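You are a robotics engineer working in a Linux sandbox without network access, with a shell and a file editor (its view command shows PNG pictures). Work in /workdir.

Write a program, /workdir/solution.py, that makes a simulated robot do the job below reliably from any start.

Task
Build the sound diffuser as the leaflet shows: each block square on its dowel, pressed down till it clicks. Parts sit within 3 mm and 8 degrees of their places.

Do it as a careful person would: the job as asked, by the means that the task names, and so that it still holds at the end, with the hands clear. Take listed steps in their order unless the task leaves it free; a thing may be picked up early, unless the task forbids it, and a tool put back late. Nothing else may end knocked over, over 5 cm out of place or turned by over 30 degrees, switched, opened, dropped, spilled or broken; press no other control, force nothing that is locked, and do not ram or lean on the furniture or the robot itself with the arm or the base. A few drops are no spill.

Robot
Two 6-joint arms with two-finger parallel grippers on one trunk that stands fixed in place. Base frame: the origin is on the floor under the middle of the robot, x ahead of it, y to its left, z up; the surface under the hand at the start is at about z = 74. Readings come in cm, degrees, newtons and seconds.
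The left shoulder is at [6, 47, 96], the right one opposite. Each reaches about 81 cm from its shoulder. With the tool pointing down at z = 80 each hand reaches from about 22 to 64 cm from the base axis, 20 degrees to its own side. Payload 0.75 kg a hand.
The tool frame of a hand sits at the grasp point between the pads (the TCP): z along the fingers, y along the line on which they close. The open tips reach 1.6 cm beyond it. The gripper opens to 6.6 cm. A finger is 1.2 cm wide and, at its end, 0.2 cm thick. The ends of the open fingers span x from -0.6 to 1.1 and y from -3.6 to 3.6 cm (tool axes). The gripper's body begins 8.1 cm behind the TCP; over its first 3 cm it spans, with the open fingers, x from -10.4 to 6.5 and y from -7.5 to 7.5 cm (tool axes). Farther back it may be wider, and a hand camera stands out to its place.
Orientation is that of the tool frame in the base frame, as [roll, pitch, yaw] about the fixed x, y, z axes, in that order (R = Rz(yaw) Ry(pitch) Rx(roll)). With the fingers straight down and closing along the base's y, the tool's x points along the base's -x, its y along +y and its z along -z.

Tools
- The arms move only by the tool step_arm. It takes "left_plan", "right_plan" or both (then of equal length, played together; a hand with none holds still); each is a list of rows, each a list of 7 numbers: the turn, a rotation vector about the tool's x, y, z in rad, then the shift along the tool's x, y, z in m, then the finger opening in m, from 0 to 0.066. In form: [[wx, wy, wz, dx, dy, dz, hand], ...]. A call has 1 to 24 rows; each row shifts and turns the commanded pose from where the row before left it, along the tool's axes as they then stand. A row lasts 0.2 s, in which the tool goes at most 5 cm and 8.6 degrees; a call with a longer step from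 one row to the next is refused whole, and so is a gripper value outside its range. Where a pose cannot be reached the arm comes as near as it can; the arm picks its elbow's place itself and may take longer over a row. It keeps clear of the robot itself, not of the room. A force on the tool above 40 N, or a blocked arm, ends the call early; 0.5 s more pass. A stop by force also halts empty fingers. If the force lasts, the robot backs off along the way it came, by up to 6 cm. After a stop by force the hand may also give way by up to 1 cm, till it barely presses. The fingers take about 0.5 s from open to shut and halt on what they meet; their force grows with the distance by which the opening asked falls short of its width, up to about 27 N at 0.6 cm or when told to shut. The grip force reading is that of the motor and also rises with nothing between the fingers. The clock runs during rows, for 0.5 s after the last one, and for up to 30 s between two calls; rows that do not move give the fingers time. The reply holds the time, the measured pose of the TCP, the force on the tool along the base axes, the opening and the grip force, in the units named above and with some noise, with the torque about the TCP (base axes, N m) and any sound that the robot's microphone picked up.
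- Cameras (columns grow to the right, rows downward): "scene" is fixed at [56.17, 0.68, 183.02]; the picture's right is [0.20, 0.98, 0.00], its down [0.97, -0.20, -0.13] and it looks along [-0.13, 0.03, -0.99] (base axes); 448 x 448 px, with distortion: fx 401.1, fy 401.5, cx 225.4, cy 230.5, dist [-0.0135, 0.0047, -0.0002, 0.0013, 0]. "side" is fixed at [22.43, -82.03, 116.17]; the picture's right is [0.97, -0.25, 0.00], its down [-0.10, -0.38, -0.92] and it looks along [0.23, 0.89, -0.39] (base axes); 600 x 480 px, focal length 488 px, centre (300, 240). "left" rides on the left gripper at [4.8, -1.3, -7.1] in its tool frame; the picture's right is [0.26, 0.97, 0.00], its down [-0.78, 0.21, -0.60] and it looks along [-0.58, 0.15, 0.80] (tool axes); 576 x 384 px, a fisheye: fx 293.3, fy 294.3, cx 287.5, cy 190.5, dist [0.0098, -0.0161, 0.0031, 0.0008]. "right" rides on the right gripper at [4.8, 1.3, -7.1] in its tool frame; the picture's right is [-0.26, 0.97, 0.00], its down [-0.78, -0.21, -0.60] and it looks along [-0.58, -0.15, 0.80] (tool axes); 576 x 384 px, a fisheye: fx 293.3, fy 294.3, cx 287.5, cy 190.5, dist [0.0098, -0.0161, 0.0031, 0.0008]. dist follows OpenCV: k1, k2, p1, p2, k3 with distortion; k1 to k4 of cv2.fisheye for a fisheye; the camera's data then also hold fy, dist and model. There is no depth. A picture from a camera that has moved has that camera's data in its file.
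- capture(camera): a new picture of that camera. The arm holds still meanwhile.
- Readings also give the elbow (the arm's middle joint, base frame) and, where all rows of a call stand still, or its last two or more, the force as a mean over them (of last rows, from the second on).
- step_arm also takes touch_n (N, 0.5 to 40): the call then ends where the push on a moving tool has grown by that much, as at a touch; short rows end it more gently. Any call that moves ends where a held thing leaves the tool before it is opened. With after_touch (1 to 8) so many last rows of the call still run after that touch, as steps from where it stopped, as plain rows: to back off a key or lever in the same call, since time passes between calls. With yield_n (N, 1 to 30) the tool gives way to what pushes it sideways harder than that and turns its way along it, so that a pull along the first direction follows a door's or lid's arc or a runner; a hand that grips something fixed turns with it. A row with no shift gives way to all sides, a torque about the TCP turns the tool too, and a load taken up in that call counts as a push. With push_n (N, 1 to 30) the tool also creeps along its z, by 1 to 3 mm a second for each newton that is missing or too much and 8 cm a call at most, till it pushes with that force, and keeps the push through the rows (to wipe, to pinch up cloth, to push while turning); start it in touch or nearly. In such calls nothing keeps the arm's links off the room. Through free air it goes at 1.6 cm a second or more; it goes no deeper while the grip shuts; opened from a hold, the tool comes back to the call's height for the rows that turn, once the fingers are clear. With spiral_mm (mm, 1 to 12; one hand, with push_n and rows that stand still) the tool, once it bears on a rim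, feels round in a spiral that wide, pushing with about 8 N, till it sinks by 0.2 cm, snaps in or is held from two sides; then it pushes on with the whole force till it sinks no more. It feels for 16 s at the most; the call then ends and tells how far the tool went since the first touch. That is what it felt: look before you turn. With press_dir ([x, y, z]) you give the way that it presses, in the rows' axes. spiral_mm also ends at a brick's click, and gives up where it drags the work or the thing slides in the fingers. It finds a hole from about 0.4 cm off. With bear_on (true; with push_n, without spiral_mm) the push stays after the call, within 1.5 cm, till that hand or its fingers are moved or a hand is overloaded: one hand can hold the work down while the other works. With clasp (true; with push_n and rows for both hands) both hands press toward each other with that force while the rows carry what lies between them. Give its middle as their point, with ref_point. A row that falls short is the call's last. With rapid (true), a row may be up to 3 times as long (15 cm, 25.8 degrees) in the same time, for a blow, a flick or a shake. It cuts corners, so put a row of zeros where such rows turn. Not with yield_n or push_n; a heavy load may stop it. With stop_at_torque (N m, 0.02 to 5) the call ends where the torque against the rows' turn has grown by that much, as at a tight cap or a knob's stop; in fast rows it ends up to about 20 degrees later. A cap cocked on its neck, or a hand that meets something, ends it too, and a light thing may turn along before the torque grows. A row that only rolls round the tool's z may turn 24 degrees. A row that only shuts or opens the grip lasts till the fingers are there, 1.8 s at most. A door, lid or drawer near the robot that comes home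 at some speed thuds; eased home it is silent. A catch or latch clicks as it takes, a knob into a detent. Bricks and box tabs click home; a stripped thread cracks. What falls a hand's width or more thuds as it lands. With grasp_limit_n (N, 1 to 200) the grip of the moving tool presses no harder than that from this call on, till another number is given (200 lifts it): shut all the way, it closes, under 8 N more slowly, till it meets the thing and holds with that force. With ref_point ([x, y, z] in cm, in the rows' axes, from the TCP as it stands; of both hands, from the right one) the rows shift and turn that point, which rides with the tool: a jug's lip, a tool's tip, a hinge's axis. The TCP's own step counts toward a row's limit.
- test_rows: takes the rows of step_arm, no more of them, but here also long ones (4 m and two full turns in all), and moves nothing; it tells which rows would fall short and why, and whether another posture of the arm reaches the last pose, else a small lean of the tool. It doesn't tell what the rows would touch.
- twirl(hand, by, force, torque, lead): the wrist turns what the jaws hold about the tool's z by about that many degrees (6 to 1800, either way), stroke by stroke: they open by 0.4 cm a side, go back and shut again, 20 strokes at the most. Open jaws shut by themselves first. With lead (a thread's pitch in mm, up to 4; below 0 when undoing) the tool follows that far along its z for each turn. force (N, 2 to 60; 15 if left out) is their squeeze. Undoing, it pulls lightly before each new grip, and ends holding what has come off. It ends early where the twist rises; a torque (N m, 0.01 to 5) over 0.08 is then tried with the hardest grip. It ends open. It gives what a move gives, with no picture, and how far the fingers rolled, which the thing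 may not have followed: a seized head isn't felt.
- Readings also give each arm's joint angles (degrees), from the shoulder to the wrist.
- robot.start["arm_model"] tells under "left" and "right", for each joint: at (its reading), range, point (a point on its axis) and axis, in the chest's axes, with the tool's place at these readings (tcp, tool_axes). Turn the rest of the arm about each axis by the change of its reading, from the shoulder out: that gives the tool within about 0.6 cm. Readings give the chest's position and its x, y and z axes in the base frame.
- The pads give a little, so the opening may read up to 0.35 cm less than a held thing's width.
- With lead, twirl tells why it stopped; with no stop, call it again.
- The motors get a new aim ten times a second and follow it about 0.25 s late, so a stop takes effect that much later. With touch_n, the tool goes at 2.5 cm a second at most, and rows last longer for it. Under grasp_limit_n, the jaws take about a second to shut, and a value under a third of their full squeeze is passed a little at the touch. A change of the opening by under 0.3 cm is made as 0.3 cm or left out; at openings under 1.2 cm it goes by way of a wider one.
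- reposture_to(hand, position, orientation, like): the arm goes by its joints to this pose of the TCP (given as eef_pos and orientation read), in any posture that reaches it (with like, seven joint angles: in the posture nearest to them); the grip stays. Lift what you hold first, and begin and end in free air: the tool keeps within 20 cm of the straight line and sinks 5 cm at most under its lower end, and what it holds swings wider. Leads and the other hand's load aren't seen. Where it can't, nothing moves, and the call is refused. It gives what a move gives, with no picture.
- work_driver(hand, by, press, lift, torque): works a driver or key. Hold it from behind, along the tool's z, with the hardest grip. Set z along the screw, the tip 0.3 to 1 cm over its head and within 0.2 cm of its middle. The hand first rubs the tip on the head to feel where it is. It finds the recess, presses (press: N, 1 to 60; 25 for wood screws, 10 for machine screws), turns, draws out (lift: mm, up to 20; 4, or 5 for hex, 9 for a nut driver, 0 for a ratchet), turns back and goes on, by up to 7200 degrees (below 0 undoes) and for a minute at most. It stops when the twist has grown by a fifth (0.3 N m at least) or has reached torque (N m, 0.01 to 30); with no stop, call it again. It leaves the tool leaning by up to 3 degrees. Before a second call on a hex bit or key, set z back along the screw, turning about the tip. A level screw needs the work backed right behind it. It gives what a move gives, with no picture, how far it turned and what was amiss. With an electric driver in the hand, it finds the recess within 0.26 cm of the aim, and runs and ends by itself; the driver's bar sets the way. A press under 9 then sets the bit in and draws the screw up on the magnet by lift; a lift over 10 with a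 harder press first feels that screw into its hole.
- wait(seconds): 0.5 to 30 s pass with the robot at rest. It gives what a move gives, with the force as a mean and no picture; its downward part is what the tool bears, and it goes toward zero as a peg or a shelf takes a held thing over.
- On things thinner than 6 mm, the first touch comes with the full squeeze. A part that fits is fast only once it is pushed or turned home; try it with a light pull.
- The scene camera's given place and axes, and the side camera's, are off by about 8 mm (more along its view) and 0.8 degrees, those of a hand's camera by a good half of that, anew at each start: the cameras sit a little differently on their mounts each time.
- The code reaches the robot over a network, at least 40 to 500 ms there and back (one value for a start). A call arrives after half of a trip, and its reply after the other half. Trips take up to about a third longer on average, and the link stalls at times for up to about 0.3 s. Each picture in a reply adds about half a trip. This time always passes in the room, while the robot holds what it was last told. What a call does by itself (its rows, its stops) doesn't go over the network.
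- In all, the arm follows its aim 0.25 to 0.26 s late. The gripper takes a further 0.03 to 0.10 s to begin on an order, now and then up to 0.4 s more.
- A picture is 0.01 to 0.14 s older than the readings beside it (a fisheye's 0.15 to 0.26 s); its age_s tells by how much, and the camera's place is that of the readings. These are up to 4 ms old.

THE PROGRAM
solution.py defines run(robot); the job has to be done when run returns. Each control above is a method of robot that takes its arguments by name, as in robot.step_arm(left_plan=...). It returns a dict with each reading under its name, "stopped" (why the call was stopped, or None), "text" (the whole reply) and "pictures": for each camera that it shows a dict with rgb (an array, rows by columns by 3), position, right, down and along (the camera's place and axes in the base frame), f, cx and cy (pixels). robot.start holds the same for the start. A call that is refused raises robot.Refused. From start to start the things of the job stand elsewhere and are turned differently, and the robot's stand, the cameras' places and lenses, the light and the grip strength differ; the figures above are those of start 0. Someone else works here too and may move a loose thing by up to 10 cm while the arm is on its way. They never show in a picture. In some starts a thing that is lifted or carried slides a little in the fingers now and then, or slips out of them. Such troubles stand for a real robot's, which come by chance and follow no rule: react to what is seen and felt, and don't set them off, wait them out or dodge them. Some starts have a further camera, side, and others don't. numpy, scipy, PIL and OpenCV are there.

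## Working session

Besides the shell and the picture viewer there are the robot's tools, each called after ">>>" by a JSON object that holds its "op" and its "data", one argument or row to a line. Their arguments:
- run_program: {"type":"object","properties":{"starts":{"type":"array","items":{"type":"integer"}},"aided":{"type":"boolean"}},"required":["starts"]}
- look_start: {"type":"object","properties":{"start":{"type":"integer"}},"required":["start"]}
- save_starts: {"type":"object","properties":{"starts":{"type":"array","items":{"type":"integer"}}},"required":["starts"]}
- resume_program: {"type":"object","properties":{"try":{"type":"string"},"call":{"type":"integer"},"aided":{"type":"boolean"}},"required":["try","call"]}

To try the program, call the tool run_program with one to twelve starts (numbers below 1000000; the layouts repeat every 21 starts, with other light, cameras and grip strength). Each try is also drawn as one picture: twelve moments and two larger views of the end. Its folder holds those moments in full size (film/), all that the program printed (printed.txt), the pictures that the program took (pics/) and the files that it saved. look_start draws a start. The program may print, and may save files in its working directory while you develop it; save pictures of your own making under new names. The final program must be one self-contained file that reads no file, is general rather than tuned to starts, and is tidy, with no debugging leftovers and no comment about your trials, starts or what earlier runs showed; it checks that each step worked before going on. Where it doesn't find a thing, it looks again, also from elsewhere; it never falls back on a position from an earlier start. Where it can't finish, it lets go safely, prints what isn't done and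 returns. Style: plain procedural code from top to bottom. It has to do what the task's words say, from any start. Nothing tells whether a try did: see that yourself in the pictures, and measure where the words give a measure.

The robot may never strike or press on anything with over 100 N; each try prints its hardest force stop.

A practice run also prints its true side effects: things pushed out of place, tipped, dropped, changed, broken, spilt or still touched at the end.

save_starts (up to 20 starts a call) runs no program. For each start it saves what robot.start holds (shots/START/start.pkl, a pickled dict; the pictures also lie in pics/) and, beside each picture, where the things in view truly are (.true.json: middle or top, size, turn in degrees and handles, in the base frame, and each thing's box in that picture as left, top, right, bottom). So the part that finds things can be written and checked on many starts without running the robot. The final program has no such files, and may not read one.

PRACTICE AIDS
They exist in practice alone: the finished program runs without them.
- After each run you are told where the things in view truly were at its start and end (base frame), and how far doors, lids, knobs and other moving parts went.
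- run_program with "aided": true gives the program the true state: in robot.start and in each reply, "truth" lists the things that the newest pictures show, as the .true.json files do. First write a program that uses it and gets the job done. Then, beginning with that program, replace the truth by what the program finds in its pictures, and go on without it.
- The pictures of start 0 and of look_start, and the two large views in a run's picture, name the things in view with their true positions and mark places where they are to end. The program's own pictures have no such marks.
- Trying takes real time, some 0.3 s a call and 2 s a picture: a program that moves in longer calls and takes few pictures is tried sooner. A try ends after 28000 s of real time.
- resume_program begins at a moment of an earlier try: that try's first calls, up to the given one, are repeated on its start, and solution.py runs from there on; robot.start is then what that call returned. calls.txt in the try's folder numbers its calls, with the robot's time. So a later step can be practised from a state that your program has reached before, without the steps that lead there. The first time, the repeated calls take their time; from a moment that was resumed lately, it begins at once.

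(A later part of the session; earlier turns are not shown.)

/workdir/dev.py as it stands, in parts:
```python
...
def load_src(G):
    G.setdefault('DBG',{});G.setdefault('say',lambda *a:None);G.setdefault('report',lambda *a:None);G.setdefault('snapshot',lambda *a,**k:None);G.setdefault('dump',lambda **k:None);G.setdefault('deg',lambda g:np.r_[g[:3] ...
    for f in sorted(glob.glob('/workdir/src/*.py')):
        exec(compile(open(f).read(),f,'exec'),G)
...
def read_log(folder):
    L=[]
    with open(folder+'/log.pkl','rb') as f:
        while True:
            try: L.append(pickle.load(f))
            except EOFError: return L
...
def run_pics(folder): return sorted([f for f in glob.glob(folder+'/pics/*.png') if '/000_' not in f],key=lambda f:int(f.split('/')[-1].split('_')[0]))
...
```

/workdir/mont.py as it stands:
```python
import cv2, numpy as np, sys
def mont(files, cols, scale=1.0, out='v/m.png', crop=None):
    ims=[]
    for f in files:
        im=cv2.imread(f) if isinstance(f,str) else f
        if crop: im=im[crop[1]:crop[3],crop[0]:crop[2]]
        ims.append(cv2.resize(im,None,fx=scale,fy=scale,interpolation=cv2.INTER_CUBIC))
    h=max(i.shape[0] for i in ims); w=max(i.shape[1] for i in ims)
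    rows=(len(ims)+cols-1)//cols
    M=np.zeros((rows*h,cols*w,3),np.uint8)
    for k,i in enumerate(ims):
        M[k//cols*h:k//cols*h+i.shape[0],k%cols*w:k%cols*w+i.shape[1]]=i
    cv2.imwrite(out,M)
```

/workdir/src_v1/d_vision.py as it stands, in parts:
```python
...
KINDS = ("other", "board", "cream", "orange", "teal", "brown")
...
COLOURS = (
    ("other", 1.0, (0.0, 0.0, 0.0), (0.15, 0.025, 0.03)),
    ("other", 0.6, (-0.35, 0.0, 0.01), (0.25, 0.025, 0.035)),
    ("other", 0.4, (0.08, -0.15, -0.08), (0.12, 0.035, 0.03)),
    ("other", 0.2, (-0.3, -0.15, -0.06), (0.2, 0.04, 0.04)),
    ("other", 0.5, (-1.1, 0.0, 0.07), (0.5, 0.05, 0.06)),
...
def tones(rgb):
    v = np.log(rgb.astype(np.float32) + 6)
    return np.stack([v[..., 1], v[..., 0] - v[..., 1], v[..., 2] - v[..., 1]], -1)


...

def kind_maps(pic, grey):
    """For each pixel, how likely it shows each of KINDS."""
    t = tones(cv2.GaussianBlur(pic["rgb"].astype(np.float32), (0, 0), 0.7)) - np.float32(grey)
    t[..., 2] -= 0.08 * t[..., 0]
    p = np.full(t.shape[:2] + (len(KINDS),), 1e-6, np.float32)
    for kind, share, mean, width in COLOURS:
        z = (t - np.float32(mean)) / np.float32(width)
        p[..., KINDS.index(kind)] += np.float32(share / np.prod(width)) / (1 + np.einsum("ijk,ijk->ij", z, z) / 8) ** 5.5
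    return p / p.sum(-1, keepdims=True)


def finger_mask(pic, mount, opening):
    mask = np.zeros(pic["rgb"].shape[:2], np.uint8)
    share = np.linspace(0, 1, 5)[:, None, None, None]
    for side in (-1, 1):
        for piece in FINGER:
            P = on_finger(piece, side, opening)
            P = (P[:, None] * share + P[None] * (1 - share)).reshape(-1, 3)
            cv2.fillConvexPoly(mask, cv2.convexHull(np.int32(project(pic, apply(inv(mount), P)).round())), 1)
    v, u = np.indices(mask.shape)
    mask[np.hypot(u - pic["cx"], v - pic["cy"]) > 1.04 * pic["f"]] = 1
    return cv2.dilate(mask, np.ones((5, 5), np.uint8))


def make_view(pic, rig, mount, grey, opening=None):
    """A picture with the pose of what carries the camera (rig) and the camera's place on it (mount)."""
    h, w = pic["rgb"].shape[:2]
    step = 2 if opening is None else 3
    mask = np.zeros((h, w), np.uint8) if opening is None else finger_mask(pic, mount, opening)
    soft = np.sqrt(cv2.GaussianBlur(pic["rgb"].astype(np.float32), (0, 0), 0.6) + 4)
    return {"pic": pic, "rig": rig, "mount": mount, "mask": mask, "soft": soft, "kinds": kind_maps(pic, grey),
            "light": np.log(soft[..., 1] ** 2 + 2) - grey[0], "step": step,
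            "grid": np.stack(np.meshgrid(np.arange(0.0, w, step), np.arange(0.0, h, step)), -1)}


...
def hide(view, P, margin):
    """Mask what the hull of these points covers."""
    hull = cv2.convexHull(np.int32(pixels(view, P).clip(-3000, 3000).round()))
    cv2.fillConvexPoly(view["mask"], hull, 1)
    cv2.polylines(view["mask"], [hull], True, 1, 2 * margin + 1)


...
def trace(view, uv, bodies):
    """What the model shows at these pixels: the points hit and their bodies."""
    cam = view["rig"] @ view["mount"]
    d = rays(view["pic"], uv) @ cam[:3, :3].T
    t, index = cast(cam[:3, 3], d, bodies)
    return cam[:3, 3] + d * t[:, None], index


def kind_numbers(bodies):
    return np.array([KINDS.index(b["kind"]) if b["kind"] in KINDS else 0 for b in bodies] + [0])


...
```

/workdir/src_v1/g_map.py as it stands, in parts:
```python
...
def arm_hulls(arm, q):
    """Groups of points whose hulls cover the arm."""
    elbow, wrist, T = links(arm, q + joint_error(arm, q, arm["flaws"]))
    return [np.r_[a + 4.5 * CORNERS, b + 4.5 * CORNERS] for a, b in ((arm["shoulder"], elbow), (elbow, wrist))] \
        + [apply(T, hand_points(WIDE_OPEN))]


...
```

```bash
cd /workdir; cat dev.py ev.py t24.py t25.py t26.py t27.py; ls runs
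```

```text
import pickle, json, glob, numpy as np, cv2
from mont import mont
def load_src(G):
    G.setdefault('DBG',{});G.setdefault('say',lambda *a:None);G.setdefault('report',lambda *a:None);G.setdefault('snapshot',lambda *a,**k:None);G.setdefault('dump',lambda **k:None);G.setdefault('deg',lambda g:np.r_[g[:3]*10,np.degrees(g[3:])].round(1))
    for f in sorted(glob.glob('/workdir/src/*.py')):
        exec(compile(open(f).read(),f,'exec'),G)
def shot(i):
    s=pickle.load(open('/workdir/shots/%d/start.pkl'%i,'rb'))
    T={}
    for c in s['pictures']:
        for t in json.load(open('/workdir/shots/%d/pics/000_%s.true.json'%(i,c)))['things']:
            T[(t['name'],tuple(t['centre']))]=t
    return s,list(T.values())
def truth_pose(t):
    from scipy.spatial.transform import Rotation as R
    T=np.eye(4);T[:3,3]=t['centre']
    if t['tilt']>45:
        T[:3,:3]=R.from_euler('ZY',[t['yaw'],t['tilt']],degrees=True).as_matrix()
    else:
        T[:3,:3]=R.from_euler('z',t['yaw'],degrees=True).as_matrix()
    return T
np.set_printoptions(precision=2,suppress=True,linewidth=160)
def draw(view,scale=2,G=None):
    im=cv2.resize(view['pic']['rgb'][...,::-1],None,fx=scale,fy=scale,interpolation=cv2.INTER_CUBIC)
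    c,_=cv2.findContours(view['mask'],cv2.RETR_LIST,cv2.CHAIN_APPROX_NONE)
    for k in c: cv2.polylines(im,[np.int32((k+.5)*scale)],True,(255,120,0),1)
    if 'edges' in view:
        for uv,g,ok in zip(*view['edges']):
            cv2.circle(im,tuple(np.int32(((uv+.5)*scale-.5)*16)),16,(0,255,0) if ok else (0,0,255),-1,cv2.LINE_AA,4)
    return im
KC=np.array([[60,60,60],[0,140,200],[200,255,255],[0,60,255],[200,200,0],[200,0,160]])
def kinds_img(view): return (view['kinds']@KC).astype(np.uint8)
def truth_bodies(T,G):
    B=[]
    for t in T:
        k=t['name'].split()[0]
        if k=='diffuser':
            R=G['rz'](np.radians(t['yaw']+90.));B.insert(0,G['make_board'](G['frame'](R,np.array(t['centre'])+R@[-1.2,0,0])))
        else:
            P=truth_pose(t)
            if k=='cream' and abs(P[2,3]-75.2)<.11: P[2,3]=75.25
            B.append(G['make_block'](k,P))
    return B
def read_log(folder):
    L=[]
    with open(folder+'/log.pkl','rb') as f:
        while True:
            try: L.append(pickle.load(f))
            except EOFError: return L
def all_truth(L):
    T={}
    for l in L:
        for t in (l.get('truth') or l.get('start',{}).get('truth',[])): T[(t['name'],tuple(np.round(np.array(t['centre'])/2)))]=t
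    return list(T.values())
def run_pics(folder): return sorted([f for f in glob.glob(folder+'/pics/*.png') if '/000_' not in f],key=lambda f:int(f.split('/')[-1].split('_')[0]))
def load_pic(f):
    p=json.load(open(f[:-4]+'.json'));p['rgb']=cv2.imread(f)[...,::-1].copy();return p
class Fake:
    def __init__(s,folder): s.start={'pictures':{c:load_pic(folder+'/pics/000_%s.png'%c) for c in('scene','left','right')}}
def restore(folder,n,L=None):
    "world, source, pic as they were before look n"
    import zlib,copy
    e=copy.deepcopy([l for l in (L or read_log(folder)) if l['what']=='before' and l['n']==n][0]);w=e['world']
    w['ground']=np.frombuffer(zlib.decompress(w['ground']),np.int8).reshape(328,608)/30.;w['robot']=Fake(folder)
    by={a['name']:a for a in w['arms']};w['busy']=by.get(w['busy']);by['scene']=w['scene']
    return w,by[e['source']],dict(e['pic'],rgb=cv2.imread(run_pics(folder)[n])[...,::-1].copy())
from dev import *
import sys,os,re,collections
load_src(globals())
for F in sys.argv[1:]:
    out=open(F+'/out.txt').read() if os.path.exists(F+'/out.txt') else ''
    pr=open(F+'/printed.txt').read().strip().split('\n') if os.path.exists(F+'/printed.txt') else ['']
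    msg=''
    if os.path.exists(F+'/log.pkl'):
        L=[l for l in read_log(F) if l['what']=='look' and l['truth']]
        if L:
            B=truth_bodies(L[-1]['truth'],globals());n=0;worst=np.zeros(3)
            if B and B[0]['kind']=='board':
                for c in CELLS:
                    S=seat_pose(B[0],c)
                    for b in B[1:]:
                        d=b['T'][:3,3]-S[:3,3]
                        if b['kind']==PLAN[c[0]][c[1]] and np.linalg.norm(d)<1.6:
                            n+=1;worst=np.maximum(worst,[np.hypot(*d[:2])*10,abs(d[2])*10,abs(wrap(np.arctan2(b['T'][1,0],b['T'][0,0])-np.arctan2(S[1,0],S[0,0]),np.pi/2))/RAD])
                B0=truth_bodies(L[0]['truth'],globals())
                msg='true %d worst %s board moved %s'%(n,worst.round(1),deg(gap(B0[0]['T'],B[0]['T']))[[0,1,5]])
    sb=collections.Counter(re.sub(r' [\d.]+$','',l[8:])[:60] for l in out.split('\n') if l.startswith('SETBACK'))
    print(F[5:],'|',pr[-1][:100],'|',msg,'| slips',out.count('left the tool'),'hauls',out.count('HAUL'),'seeks',out.count('SEEK'),'noclick',out.count('no click'))
    if sb: print('      ',dict(sb))
# show overlay + kinds for looks: folder n n n ...
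from dev import *
import sys
load_src(globals())
F=sys.argv[1];L=read_log(F);ims=[]
for n in map(int,sys.argv[2:]):
    w,src,pic=restore(F,n,L);view,_=open_view(w,src,pic);print(n,src['name'],src['grey'])
    ims+= [cv2.resize(cv2.imread(F+'/k%03d.jpg'%n),pic['rgb'].shape[1::-1]),kinds_img(view)]
mont(ims,2,1.0,'v/a.png')
# perception error of held block vs board at line-ups, grouped per insertion
from dev import *
import sys,re
load_src(globals())
allr=[]
for F in sys.argv[1:]:
    L=[l for l in read_log(F) if l['what']=='look'];out=open(F+'/out.txt').read()
    res={};n=None
    for line in out.split('\n'):
        m=re.match(r'\s+\[(\d+)\]',line)
        if m: n=int(m.group(1))
        m=re.match(r'\s+level 1.3 foot \[(.*?)\]',line)
        if m: res[n]=float(m.group(1).split()[2])<9.5
    groups=[];last=-9
    for l in L:
        a=l['arm']
        if not a.get('held') or l['n'] not in res or not l['truth']: continue
        H=l['rig']@a['held']['hold'];B=l['things'][0]['T']
        tb=[t for t in l['truth'] if 'board' in t['name']];th=[t for t in l['truth'] if t['name'].startswith(a['held']['kind'])]
        if not(tb and th): continue
        tb=truth_bodies(tb,globals())[0]['T'];rel=(H-B)[:3,3];t=min(th,key=lambda t:np.linalg.norm(t['centre']-tb[:3,3]-rel))
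        dy=wrap(np.arctan2(B[1,0],B[0,0])-np.arctan2(tb[1,0],tb[0,0]))
        e=(rel-(t['centre']-tb[:3,3]))*10
        y=l['rig'][:3,1];ax=np.array([np.cross(y,-EZ),y,EZ])
        row=np.r_[ax@e,res[l['n']],np.degrees(np.arcsin(l['rig'][2,0])),a['held']['half'][2]*2]
        key=(a['name'],a['held']['number'])
        if not groups or groups[-1][0]!=key: groups.append((key,[],l['n']))
        groups[-1][1].append(row);allr.append(row)
    print(F[9:],' '.join('%s%s@%d[%.1f %.1f|%d]%s'%(k[0][0].upper(),'cotb'[int(r[0][5]/2.5)-1],n,*np.mean(r,0)[:2],r[0][4],''.join('+' if x[3] else '-' for x in r)) for k,r,n in groups))
A=np.array(allr);print('mean',A.mean(0),'std',A.std(0),len(A))
import re,sys,numpy as np
np.set_printoptions(precision=2,suppress=True,linewidth=200)
V=lambda s:np.array(s.split(),float)
R=[];nl=0;looks=0
for F in sys.argv[1:]:
    for line in open(F+'/out.txt'):
        m=re.match(r'\s+line up \[(.*?)\] read \[(.*?)\] seen \[(.*?)\] turn \[(.*?)\] \[(.*?)\]',line)
        if m: off,rd,seen,turn,f0=map(V,m.groups());looks+=1
        m=re.match(r'\s+level ([\d.]+) foot \[(.*?)\] \[(.*?)\]',line)
        if m:
            lv=float(m.group(1));foot=V(m.group(2));R.append(np.r_[lv,seen[:2]+off[:2]*10,foot,V(m.group(3)),off[:2]*10])
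R=np.array(R);print(len(R),'looks',looks)
for lv in (1.3,2.5,5.,7.5):
    A=R[R[:,0]==lv];ok=A[:,5]<lv*10-3.5;d=np.hypot(*(A[:,3:5]-A[:,1:3]).T)
    print(lv,len(A),'ok',ok.mean().round(2),'drift ok',np.percentile(d[ok],[50,90]),'z ok',np.percentile(A[ok,5]-lv*10,[5,50,95]),'fz ok',np.percentile(A[ok,8],[5,50,95]))
    if (~ok).any(): print('    fail: drift',np.percentile(d[~ok],[10,50,90]),'z',np.percentile(A[~ok,5]-lv*10,[5,25,50,75,95]),'fz',np.percentile(A[~ok,8],[5,25,50,75,95]),'final lateral',np.percentile(np.hypot(*A[~ok,3:5].T),[10,50,90]))
A=R[R[:,0]==1.3];A=A[A[:,5]>9.5];print(np.c_[np.hypot(*A[:,1:3].T),np.hypot(*A[:,3:5].T),A[:,5],A[:,8]][np.argsort(A[:,5])][::3].round(1).tolist())
from dev import *
import sys
load_src(globals())
F=sys.argv[1];L=read_log(F);a,b=map(int,sys.argv[2:4]);n=0;prev=None
for l in L:
    if l['what']=='look':
        n=l['n']
        if a<=n<=b and l['source']!='scene' and prev is not None: print('   look',n,'creep',(l['arm']['q']-prev)/RAD);prev=l['arm']['q']
    if l['what']=='follow':
        cmd=l['goal']-l['droop']+l['friction']*l['side']
        if a<=n<=b and prev is not None: print(l['n'],'L' if l['learn'] else '-','want',(l['goal']-prev)/RAD,'got',(l['q']-prev)/RAD,'q-cmd',(l['q']-cmd)/RAD)
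        prev=l['q']
002_start20
003_start2
004_start2
005_start2
005_start8
006_start2
007_start2
008_start2
009_start2
010_start2
011_start21
011_start24
011_start25
011_start26
011_start29
011_start31
011_start34
011_start36
011_start41
012_start21
013_start100
013_start101
013_start102
013_start103
013_start104
013_start105
013_start106
013_start107
013_start108
013_start109
```

```bash
cd /workdir; python3 ev.py runs/013_*; grep -n "WRONG\|SETBACK\|SEEK\|FETCH" runs/013_start109/out.txt | head -40 | cut -c1-260
```

```text
013_start100 | home 14 setbacks 20 clock 979.8 looks 226 | true 14 worst [0.7 0.5 1. ] board moved [ 4.  -3.2  1. ] | slips 0 hauls 0 seeks 1 noclick 1
       {'the block does not go onto its dowel': 2, 'the board has moved': 1, 'no brown block can be taken': 17}
013_start101 | home 15 setbacks 2 clock 1196.9 looks 192 | true 15 worst [1.  0.5 2. ] board moved [-5.   5.8  1. ] | slips 1 hauls 1 seeks 2 noclick 2
       {'the block does not go onto its dowel': 1, 'the right arm was stopped': 1}
013_start102 | home 15 setbacks 2 clock 1170.3 looks 214 | true 15 worst [0.9 0.5 1. ] board moved [ 3.  -1.2  1. ] | slips 0 hauls 0 seeks 0 noclick 2
       {'the block does not go onto its dowel': 2}
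013_start103 | home 15 setbacks 1 clock 1044.2 looks 216 | true 15 worst [1.2 0.5 1. ] board moved [ 0.  -0.4 -3. ] | slips 1 hauls 1 seeks 4 noclick 1
       {'the left arm was stopped': 1}
013_start104 | home 15 setbacks 3 clock 1094.8 looks 223 | true 15 worst [0.9 0.5 1. ] board moved [ -1.  -23.6  -2. ] | slips 0 hauls 2 seeks 1 noclick 0
       {'the block does not go onto its dowel': 2, 'the board has moved': 1}
013_start105 | home 15 setbacks 5 clock 1328.2 looks 256 | true 15 worst [0.6 0.5 1. ] board moved [-6.  0.  0.] | slips 2 hauls 1 seeks 1 noclick 0
       {'the block does not go onto its dowel': 3, 'the right arm was stopped': 2}
013_start106 | home 15 setbacks 2 clock 1261.1 looks 221 | true 15 worst [1.1 0.5 1. ] board moved [ -1. -11.   0.] | slips 1 hauls 0 seeks 1 noclick 1
       {'the block does not go onto its dowel': 1, 'the left arm was stopped': 1}
013_start107 | home 15 setbacks 2 clock 1179.5 looks 212 | true 15 worst [1.6 0.5 1. ] board moved [ 1.   6.4 -2. ] | slips 0 hauls 0 seeks 0 noclick 0
       {'the block does not go onto its dowel': 2}
013_start108 | home 15 setbacks 9 clock 1084.0 looks 222 | true 15 worst [1.5 0.5 1. ] board moved [ 6.   7.8 -1. ] | slips 2 hauls 1 seeks 2 noclick 1
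       {'the fingers met something': 6, 'the board has moved': 1, 'the right arm was stopped': 2}
013_start109 | home 6 setbacks 39 clock 1188.2 looks 224 | true 6 worst [0.  0.5 0. ] board moved [2. 1. 0.] | slips 0 hauls 0 seeks 24 noclick 0
       {'the orange block is not as it was': 39}
30:  FETCH (0, 1) cream [48.58 33.92 75.25] [-0. -0.  1.] cost 3.3 left grip [0.   0.01 0.87] [-0.   -0.41 -0.91] [ 0.    0.91 -0.41] clock 50.7
32:      WRONG [('teal', None, ([48.1 , 22.42, 77.75]), ([44.,  0.]), 0.0, 358.0)]
48:  FETCH (0, 1) cream [44.13 40.95 75.25] [-0.  0.  1.] cost 3.3 left grip [-0.   -0.01  0.87] [ 0.    0.41 -0.91] [-0.   -0.91 -0.41] clock 72.0
86:  FETCH (2, 3) cream [32.65  7.19 75.25] [-0. -0.  1.] cost 3.3 left grip [-0.   -0.01  0.87] [ 0.    0.41 -0.91] [-0.   -0.91 -0.41] clock 117.5
92:      WRONG [('orange', None, ([39.67, 31.46, 76.  ]), ([33., 23.]), 44.0, 37.0)]
111:  SEEK ['orange']
115:  FETCH (3, 2) cream [44.23 -8.22 75.25] [0. 0. 1.] cost 3.4 right grip [-0.01  0.    1.07] [ 0.41  0.   -0.91] [-0.91  0.   -0.41] clock 151.5
171:  FETCH (3, 0) cream [ 57.42 -10.53  75.25] [-0.  0.  1.] cost 8.7 right grip [ 0.01 -0.    1.07] [-0.41  0.   -0.91] [ 0.91 -0.   -0.41] clock 211.4
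187:  FETCH (3, 0) cream [32.07  4.   75.25] [-0. -0.  1.] cost 3.0 left grip [0.35 0.   0.8 ] [ 0.  0. -1.] [-1.  0. -0.] clock 232.1
216:      WRONG [('orange', None, ([31.31, 40.06, 76.  ]), ([48., 48.]), 188.0, 149.0), ('orange', None, ([39.65, 31.33, 76.  ]), ([62., 50.]), 178.0, 325.0)]
220:  FETCH (0, 3) orange [31.94 15.08 76.  ] [-0.56 -0.83 -0.  ] cost 4.0 left grip [-0.32  0.    1.11] [ 0.71  0.   -0.71] [-0.71  0.   -0.71] clock 283.3
222:      WRONG [('orange', None, ([31.94, 15.08, 76.  ]), ([73., 73.]), 732.0, 545.0)]
225:SETBACK the orange block is not as it was 293.3
229:  SEEK ['orange', 'orange']
236:      WRONG [('orange', None, ([31.99, 15.09, 76.  ]), ([53., 40.]), 155.0, 74.0)]
243:  FETCH (0, 3) orange [31.26 39.92 76.  ] [ 0.86  0.5  -0.  ] cost 2.2 left grip [-0.32  0.    2.26] [ 0.71  0.   -0.71] [-0.71  0.   -0.71] clock 310.8
245:      WRONG [('orange', None, ([31.26, 39.92, 76.  ]), ([111., 110.]), 878.0, 373.0)]
248:SETBACK the orange block is not as it was 317.3
254:      WRONG [('orange', None, ([30.87, 39.68, 76.5 ]), ([88., 23.]), 509.0, 67.0), ('orange', None, ([39.66, 31.37, 76.  ]), ([81., 71.]), 335.0, 390.0)]
258:  FETCH (0, 3) orange [31.27 39.98 76.  ] [ 0.87  0.5  -0.  ] cost 2.3 left grip [-0.32  0.    2.26] [ 0.71  0.   -0.71] [-0.71  0.   -0.71] clock 325.0
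260:      WRONG [('orange', None, ([31.27, 39.98, 76.  ]), ([112., 112.]), 896.0, 374.0)]
263:SETBACK the orange block is not as it was 330.6
273:  FETCH (0, 3) orange [31.3  40.01 76.  ] [0.86 0.51 0.  ] cost 2.4 left grip [ 0.32 -0.    2.26] [-0.71  0.   -0.71] [ 0.71 -0.   -0.71] clock 340.2
275:      WRONG [('orange', None, ([31.3 , 40.01, 76.  ]), ([112., 110.]), 736.0, 557.0)]
278:SETBACK the orange block is not as it was 344.2
283:      WRONG [('orange', None, ([30.87, 39.68, 76.5 ]), ([108.,  24.]), 583.0, 200.0), ('orange', None, ([39.68, 31.4 , 76.  ]), ([86., 67.]), 260.0, 704.0)]
287:  FETCH (0, 3) orange [31.99 15.03 76.  ] [-0.55 -0.83 -0.  ] cost 4.1 left grip [-0.32  0.    1.11] [ 0.71  0.   -0.71] [-0.71  0.   -0.71] clock 350.9
289:      WRONG [('orange', None, ([31.99, 15.03, 76.  ]), ([72., 72.]), 583.0, 665.0)]
291:SETBACK the orange block is not as it was 360.9
295:  SEEK ['orange', 'orange']
306:  FETCH (0, 3) orange [31.28 39.98 76.  ] [0.86 0.51 0.  ] cost 2.4 left grip [-0.32  0.    2.26] [ 0.71  0.   -0.71] [-0.71  0.   -0.71] clock 379.8
308:      WRONG [('orange', None, ([31.28, 39.98, 76.  ]), ([112., 111.]), 591.0, 683.0)]
311:SETBACK the orange block is not as it was 383.4
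316:      WRONG [('orange', None, ([30.88, 39.68, 76.5 ]), ([63., 27.]), 244.0, 126.0), ('orange', None, ([39.67, 31.38, 76.  ]), ([62., 50.]), 194.0, 105.0)]
320:  FETCH (0, 3) orange [31.98 15.03 76.  ] [-0.56 -0.83  0.  ] cost 4.1 left grip [ 0.32 -0.    1.11] [-0.71  0.   -0.71] [ 0.71 -0.   -0.71] clock 393.2
322:      WRONG [('orange', None, ([31.98, 15.03, 76.  ]), ([95., 95.]), 318.0, 913.0)]
324:SETBACK the orange block is not as it was 398.1
328:  SEEK ['orange']
335:  FETCH (0, 3) orange [31.66 40.24 76.5 ] [0. 0. 1.] cost 2.4 left grip [-0.   -0.32  2.26] [ 0.    0.71 -0.71] [-0.   -0.71 -0.71] clock 410.8
337:      WRONG [('orange', None, ([31.66, 40.24, 76.5 ]), ([101.,  24.]), 1471.0, 113.0)]
```

```bash
cd /workdir; sed -n 216,248p runs/013_start109/out.txt | grep '\[[0-9]*\] ' | cut -c1-200; python3 t24.py runs/013_start109 52 53 56
```

```text
      [58] left known 14 right 3 vague [10] wrong [] sup 78/105
      [59] left known 13 right 5 vague [] wrong [] sup 313/338
      [60] scene known 14 right 14 vague [] wrong [] sup 342/362
      [61] scene known 16 right 16 vague [] wrong [] sup 419/449
      [62] left known 15 right 8 vague [0, 14] wrong [] sup 377/424
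      [63] left known 15 right 7 vague [7] wrong [] sup 327/394
      [64] left known 14 right 1 vague [] wrong [] sup 28/29
52 left [ 5.15  0.13 -0.15]
53 left [ 5.15  0.13 -0.16]
56 left [ 5.15  0.13 -0.16]
```

```bash
cd /workdir; python3 t24.py runs/013_start109 59 62 64
```

```text
59 left [ 5.11  0.13 -0.16]
62 left [ 5.15  0.13 -0.16]
64 left [ 5.11  0.13 -0.16]
```

View /workdir/v/a.png

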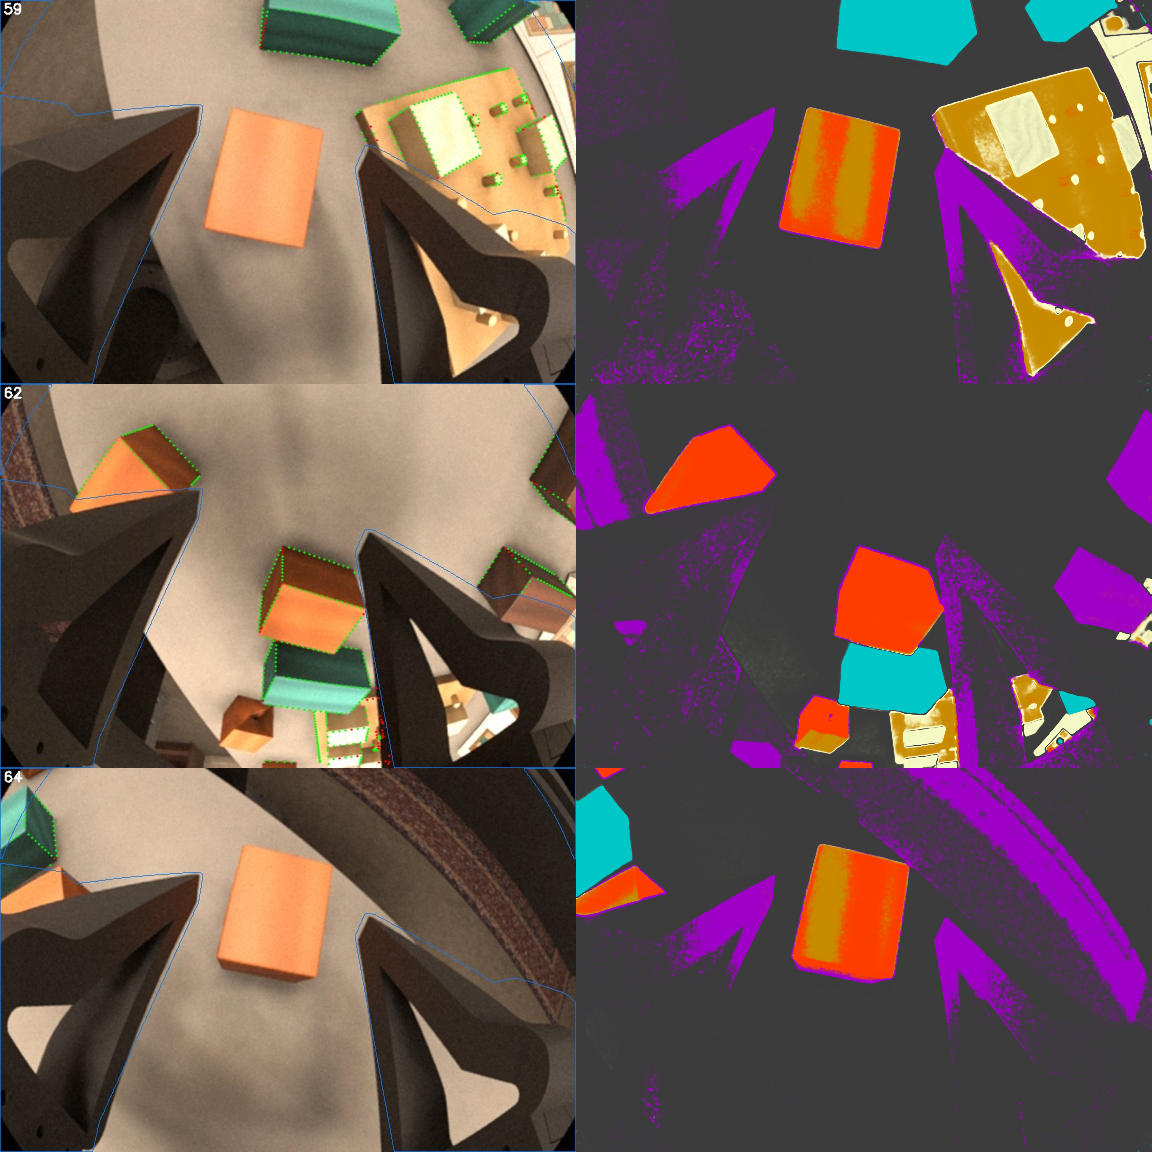

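```bash
cd /workdir; cat > t28.py <<'EOF'
# labelled pixel set from runs: rgb(blurred), grey, kind, run, cam, look, thing
from dev import *
import sys
load_src(globals())
rows=[]
for F in sys.argv[2:]:
    L=read_log(F);pics=run_pics(F);B={l['n']:l for l in L if l['what']=='before'};rng=np.random.default_rng(0)
    for l in [l for l in L if l['what']=='look'][9::3]:
        n=l['n'];pic=dict(B[n]['pic'],rgb=cv2.imread(pics[n])[...,::-1].copy());a=l['arm']
        if any(t['state']=='lost' for t in l['things']): continue
        scene=l['source']=='scene'
        view={'pic':pic,'rig':l['rig'],'mount':l['mount'],'mask':np.zeros(pic['rgb'].shape[:2],np.uint8) if scene else finger_mask(pic,l['mount'],a['width'])}
        if scene:
            for arm in B[n]['world']['arms']:
                for h in arm_hulls(arm,arm['q']): hide(view,h,7)
        bodies=[t for t in l['things'] if t['state'] in('loose','seated')]+[l['leaflet']]
        if not scene and a['held']:
            if a['held']['askew']: continue
            bodies.append(dict(a['held'],T=l['rig']@a['held']['hold']))
        st=2 if scene else 4;h,w=view['mask'].shape
        view['grid']=np.stack(np.meshgrid(np.arange(0.,w,st),np.arange(0.,h,st)),-1)
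        P,idx=trace(view,view['grid'].reshape(-1,2),bodies);idx=idx.reshape(view['grid'].shape[:2]).astype(np.int16);P=P.reshape(idx.shape+(3,))
        k=np.ones((3,3),np.uint8);inner=(cv2.erode(idx,k)==cv2.dilate(idx,k))&(view['mask'][::st,::st]==0)
        rgb=cv2.GaussianBlur(pic['rgb'].astype(np.float32),(0,0),.7)[::st,::st];kn=kind_numbers(bodies)
        for i in range(-1,len(bodies)):
            if i>=0 and bodies[i]['kind']=='leaflet': continue
            m=inner&(idx==i)
            if i<0: m&=(abs(P[...,0]-44)<17)&(abs(P[...,1]-8)<36)
            px=rgb[m]
            if len(px)<8: continue
            px=px[rng.permutation(len(px))[:60 if i>=0 else 200]]
            rows.append(np.c_[px,np.tile(np.r_[a['grey'],kn[i],int(F.split('start')[1]),('scene','left','right').index(l['source']),n,i],(len(px),1))])
    print(F,len(rows),flush=True)
np.save(sys.argv[1],np.concatenate(rows).astype(np.float32))
EOF
time python3 t28.py px13.npy runs/013_* runs/012_start21
```

```text
runs/013_start100 626
runs/013_start101 1098
runs/013_start102 1672
runs/013_start103 2149
runs/013_start104 2726
runs/013_start105 3354
runs/013_start106 3890
runs/013_start107 4439
runs/013_start108 5054
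runs/013_start109 5535Traceback (most recent call last):
  File "/workdir/t28.py", line 9, in <module>
    n=l['n'];pic=dict(B[n]['pic'],rgb=cv2.imread(pics[n])[...,::-1].copy());a=l['arm']
                      ~^^^
KeyError: 9

real	0m31.973s
user	0m31.476s
sys	0m0.480s
```

```bash
cd /workdir; python3 t28.py px13.npy runs/013_* >/dev/null; cat > t29.py <<'EOF'
from dev import *
import sys
load_src(globals())
X=np.concatenate([np.load(f) for f in sys.argv[1:]])
print(len(X))
for run in np.unique(X[:,7]):
  for cam in range(3):
    A=X[(X[:,7]==run)&(X[:,8]==cam)]
    if not len(A): continue
    p=classify(A[None,:,:3],A[None,:,3:6])[0];s=''
    for k in range(6):
        m=A[:,6]==k
        if m.sum()<20: s+=' | '+' '*17;continue
        am=np.bincount(p[m].argmax(1),minlength=6)/m.sum();o=am.copy();o[k]=0
        s+=' | %s %3.0f %s%3.0f c%3.0f'%(KINDS[k][:3],100*(p[m][:,k]>.25).mean(),KINDS[o.argmax()][:3],100*o.max(),100*(A[m,0]>243).mean())
    print(int(run),'slr'[cam],np.median(A[:,3:6],0),s)
EOF
python3 - <<'EOF'
import re
s=open('/workdir/src/d_vision.py').read()
old=s[s.index('def kind_maps'):s.index('def finger_mask')]
new='''def classify(rgb, grey):
    """For each pixel, how likely it shows each of KINDS."""
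    t = tones(rgb) - np.float32(grey)
    t[..., 2] -= 0.08 * t[..., 0]
    p = np.full(t.shape[:2] + (len(KINDS),), 1e-6, np.float32)
    for kind, share, mean, width in COLOURS:
        z = (t - np.float32(mean)) / np.float32(width)
        p[..., KINDS.index(kind)] += np.float32(share / np.prod(width)) / (1 + np.einsum("ijk,ijk->ij", z, z) / 8) ** 5.5
    return p / p.sum(-1, keepdims=True)


'''
s=s.replace(old,new).replace('"kinds": kind_maps(pic, grey),','\n            "kinds": classify(cv2.GaussianBlur(pic["rgb"].astype(np.float32), (0, 0), 0.7), grey),')
s=s.replace('"soft": soft, \n','"soft": soft,\n')
open('/workdir/src/d_vision.py','w').write(s)
EOF
python3 t29.py px13.npy
```

```text
379735
100 s [ 4.88  0.04 -0.07]  | oth 100 boa  0 c  0 | boa  72 cre 32 c  0 | cre 100 oth  1 c  0 | ora 100 oth  0 c  0 | tea 100 oth  0 c  0 | bro 100 oth  0 c  0
100 l [ 4.88  0.07 -0.1 ]  | oth  99 ora  2 c  0 | boa  99 cre  0 c  0 | cre  91 boa 21 c  5 | ora  99 bro  1 c  1 | tea  99 oth  1 c  0 | bro 100 oth  0 c  0
100 r [ 5.08  0.03 -0.08]  | oth  99 ora  1 c  0 | boa  81 bro 19 c  1 | cre  88 boa 11 c 17 | ora  95 bro  6 c  6 | tea  98 oth  2 c  0 | bro  98 boa  2 c  0
101 s [ 4.93  0.02 -0.07]  | oth 100 cre  0 c  0 | boa  95 cre 13 c  0 | cre 100 oth  0 c  3 | ora 100 oth  0 c  0 | tea 100 oth  0 c  0 | bro 100 oth  0 c  0
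101 l [ 5.04  0.06 -0.1 ]  | oth  99 ora  1 c  0 | boa  97 cre  3 c  0 | cre  70 boa 35 c 13 | ora 100 bro  0 c 14 | tea  99 oth  1 c  0 | bro 100 oth  0 c  0
101 r [ 5.02  0.06 -0.08]  | oth 100 ora  0 c  0 | boa  83 bro 11 c  3 | cre  95 boa  5 c 12 | ora  99 bro  1 c  5 | tea 100 oth  0 c  0 | bro  99 oth  1 c  0
102 s [ 4.84  0.06 -0.09]  | oth 100 cre  0 c  0 | boa  99 cre  4 c  0 | cre 100 oth  0 c  0 | ora 100 oth  0 c  0 | tea 100 oth  0 c  0 | bro 100 oth  0 c  0
102 l [ 5.    0.09 -0.11]  | oth  99 ora  2 c  0 | boa  83 cre 14 c  0 | cre  84 boa 19 c 14 | ora  98 bro  3 c 10 | tea  98 oth  2 c  0 | bro  99 oth  0 c  0
102 r [ 4.95  0.03 -0.09]  | oth 100 tea  0 c  0 | boa  95 bro  7 c  0 | cre  73 boa 31 c  1 | ora 100 bro  0 c  0 | tea 100 oth  0 c  0 | bro  99 oth  1 c  0
103 s [ 4.96  0.06 -0.1 ]  | oth 100 boa  0 c  0 | boa  98 cre  8 c  0 | cre 100 oth  0 c 18 | ora 100 oth  0 c  0 | tea 100 oth  0 c  0 | bro 100 oth  0 c  0
103 l [ 5.02  0.09 -0.16]  | oth 100 cre  0 c  0 | boa  89 cre 16 c  1 | cre  83 boa 20 c 13 | ora 100 bro  0 c  6 | tea 100 oth  0 c  0 | bro 100 oth  1 c  0
103 r [ 4.94  0.04 -0.11]  | oth 100 ora  0 c  0 | boa  97 bro  2 c  0 | cre  68 boa 35 c  6 | ora 100 oth  0 c  7 | tea 100 oth  0 c  0 | bro  98 oth  2 c  0
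104 s [ 4.87  0.08 -0.19]  | oth 100 boa  0 c  0 | boa  98 cre  5 c  0 | cre 100 boa  0 c  0 | ora  99 bro  1 c  0 | tea 100 oth  0 c  0 | bro 100 oth  0 c  0
104 l [ 4.93  0.08 -0.17]  | oth  99 ora  1 c  0 | boa  98 cre  5 c  0 | cre  91 boa 12 c  2 | ora  89 bro 16 c  0 | tea  97 oth  3 c  0 | bro 100 oth  0 c  0
104 r [ 5.04  0.08 -0.17]  | oth  99 ora  1 c  0 | boa  92 bro  8 c  0 | cre  83 boa 20 c 15 | ora 100 boa  0 c  3 | tea 100 oth  1 c  0 | bro  99 oth  1 c  0
105 s [ 5.    0.09 -0.12]  | oth  99 cre  1 c  0 | boa  73 cre 34 c  0 | cre  98 oth  3 c 60 | ora  98 bro  2 c 15 | tea 100 oth  0 c  0 | bro 100 oth  0 c  0
105 l [ 4.98  0.11 -0.14]  | oth  99 ora  0 c  0 | boa  93 bro  6 c  1 | cre  75 boa 32 c 17 | ora  99 bro  1 c  5 | tea 100 oth  1 c  0 | bro 100 oth  0 c  0
105 r [ 5.02  0.13 -0.13]  | oth 100 cre  0 c  0 | boa  88 bro  9 c  3 | cre  91 boa 13 c 21 | ora  98 bro  2 c 20 | tea  99 oth  2 c  0 | bro 100 oth  0 c  0
106 s [ 4.9   0.06 -0.11]  | oth  99 cre  1 c  0 | boa  78 cre 36 c  0 | cre  99 oth  2 c  0 | ora  98 bro  3 c  0 | tea 100 oth  0 c  0 | bro 100 oth  0 c  0
106 l [ 4.92  0.04 -0.12]  | oth  99 ora  0 c  0 | boa  87 bro 13 c  0 | cre  87 boa 15 c  0 | ora 100 bro  0 c  0 | tea  99 oth  1 c  0 | bro  99 oth  1 c  0
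106 r [ 4.9   0.06 -0.13]  | oth  99 ora  1 c  0 | boa  96 cre  3 c  0 | cre  88 boa 16 c  2 | ora 100 bro  0 c  0 | tea  99 oth  1 c  0 | bro  99 oth  1 c  0
107 s [ 4.91  0.08 -0.13]  | oth  98 cre  1 c  1 | boa  69 bro 23 c  0 | cre 100 oth  1 c 11 | ora  98 bro  2 c  0 | tea 100 oth  0 c  0 | bro 100 oth  0 c  0
107 l [ 4.93  0.01 -0.07]  | oth 100 ora  1 c  0 | boa  92 bro  6 c  0 | cre  84 boa 23 c  0 | ora 100 bro  0 c  0 | tea  99 oth  1 c  0 | bro 100 oth  0 c  0
107 r [ 5.03  0.09 -0.12]  | oth 100 bro  0 c  0 | boa  98 cre  3 c  1 | cre  71 boa 32 c 16 | ora  99 bro  1 c  7 | tea  96 oth  4 c  0 | bro 100 oth  0 c  0
108 s [ 5.04  0.06 -0.11]  | oth 100 cre  0 c  0 | boa  79 cre 37 c  0 | cre 100 oth  2 c 51 | ora  98 bro  3 c 18 | tea 100 oth  0 c  0 | bro 100 oth  0 c  0
108 l [ 5.08  0.05 -0.09]  | oth  99 ora  1 c  0 | boa  97 cre  5 c  7 | cre  79 boa 30 c 15 | ora  98 bro  2 c 16 | tea 100 oth  0 c  0 | bro 100 oth  0 c  0
108 r [ 5.03  0.08 -0.12]  | oth 100 ora  0 c  0 | boa  90 cre  7 c  5 | cre  84 boa 22 c 21 | ora 100 bro  0 c 10 | tea  99 oth  1 c  0 | bro 100 oth  1 c  0
109 s [ 5.1   0.08 -0.14]  | oth  99 ora  0 c  0 | boa  99 cre  2 c  7 | cre  97 boa  3 c 85 | ora 100 oth  0 c 71 | tea 100 oth  0 c  0 | bro 100 oth  0 c  0
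109 l [ 5.15  0.13 -0.16]  | oth 100 ora  0 c  0 | boa  97 cre  6 c 35 | cre  70 boa 36 c 20 | ora  95 boa  5 c 25 | tea 100 oth  0 c  0 | bro 100 oth  0 c  0
109 r [ 5.17  0.07 -0.14]  | oth 100 oth  0 c  0 | boa  98 bro  2 c 18 | cre  73 boa 32 c 17 | ora  99 boa  1 c 22 | tea  99 oth  2 c  0 | bro  99 oth  3 c  0
```

```bash
cd /workdir; cat > t30.py <<'EOF'
from dev import *
load_src(globals())
X=np.load('px13.npy');t=tones(X[:,:3])-X[:,3:6];t[:,2]-=.08*t[:,0]
col=[(128,128,128),(0,160,220),(140,255,255),(0,60,255),(200,200,0),(200,0,160)]
ims=[]
for sel in (X[:,0]>243,(X[:,0]<=243)&(t[:,0]>-.3),t[:,0]<=-.3):
  for (a,b,ra,rb) in ((1,0,(-.3,.8),(.8,-2)if sel[np.argmin(t[:,0])] else (.8,-.4)),(1,2,(-.3,.8),(.2,-.8))):
    im=np.zeros((380,570,3),np.uint8);I=np.nonzero(sel)[0];I=np.random.permutation(I)[:30000]
    for i in I:
        cv2.circle(im,(int((t[i,a]-ra[0])/(ra[1]-ra[0])*570),int((t[i,b]-rb[0])/(rb[1]-rb[0])*380)),0,col[int(X[i,6])])
    for v in np.arange(-2,1,.2):
        x=int((v-ra[0])/(ra[1]-ra[0])*570);y=int((v-rb[0])/(rb[1]-rb[0])*380)
        cv2.putText(im,'%.1f'%v,(x-10,375),0,.35,(255,255,255));cv2.putText(im,'%.1f'%v,(0,y+3),0,.35,(255,255,255))
    ims.append(im)
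mont(ims,2,1.0,'v/a.png')
EOF
python3 t30.py
```

```text
(no output)
```

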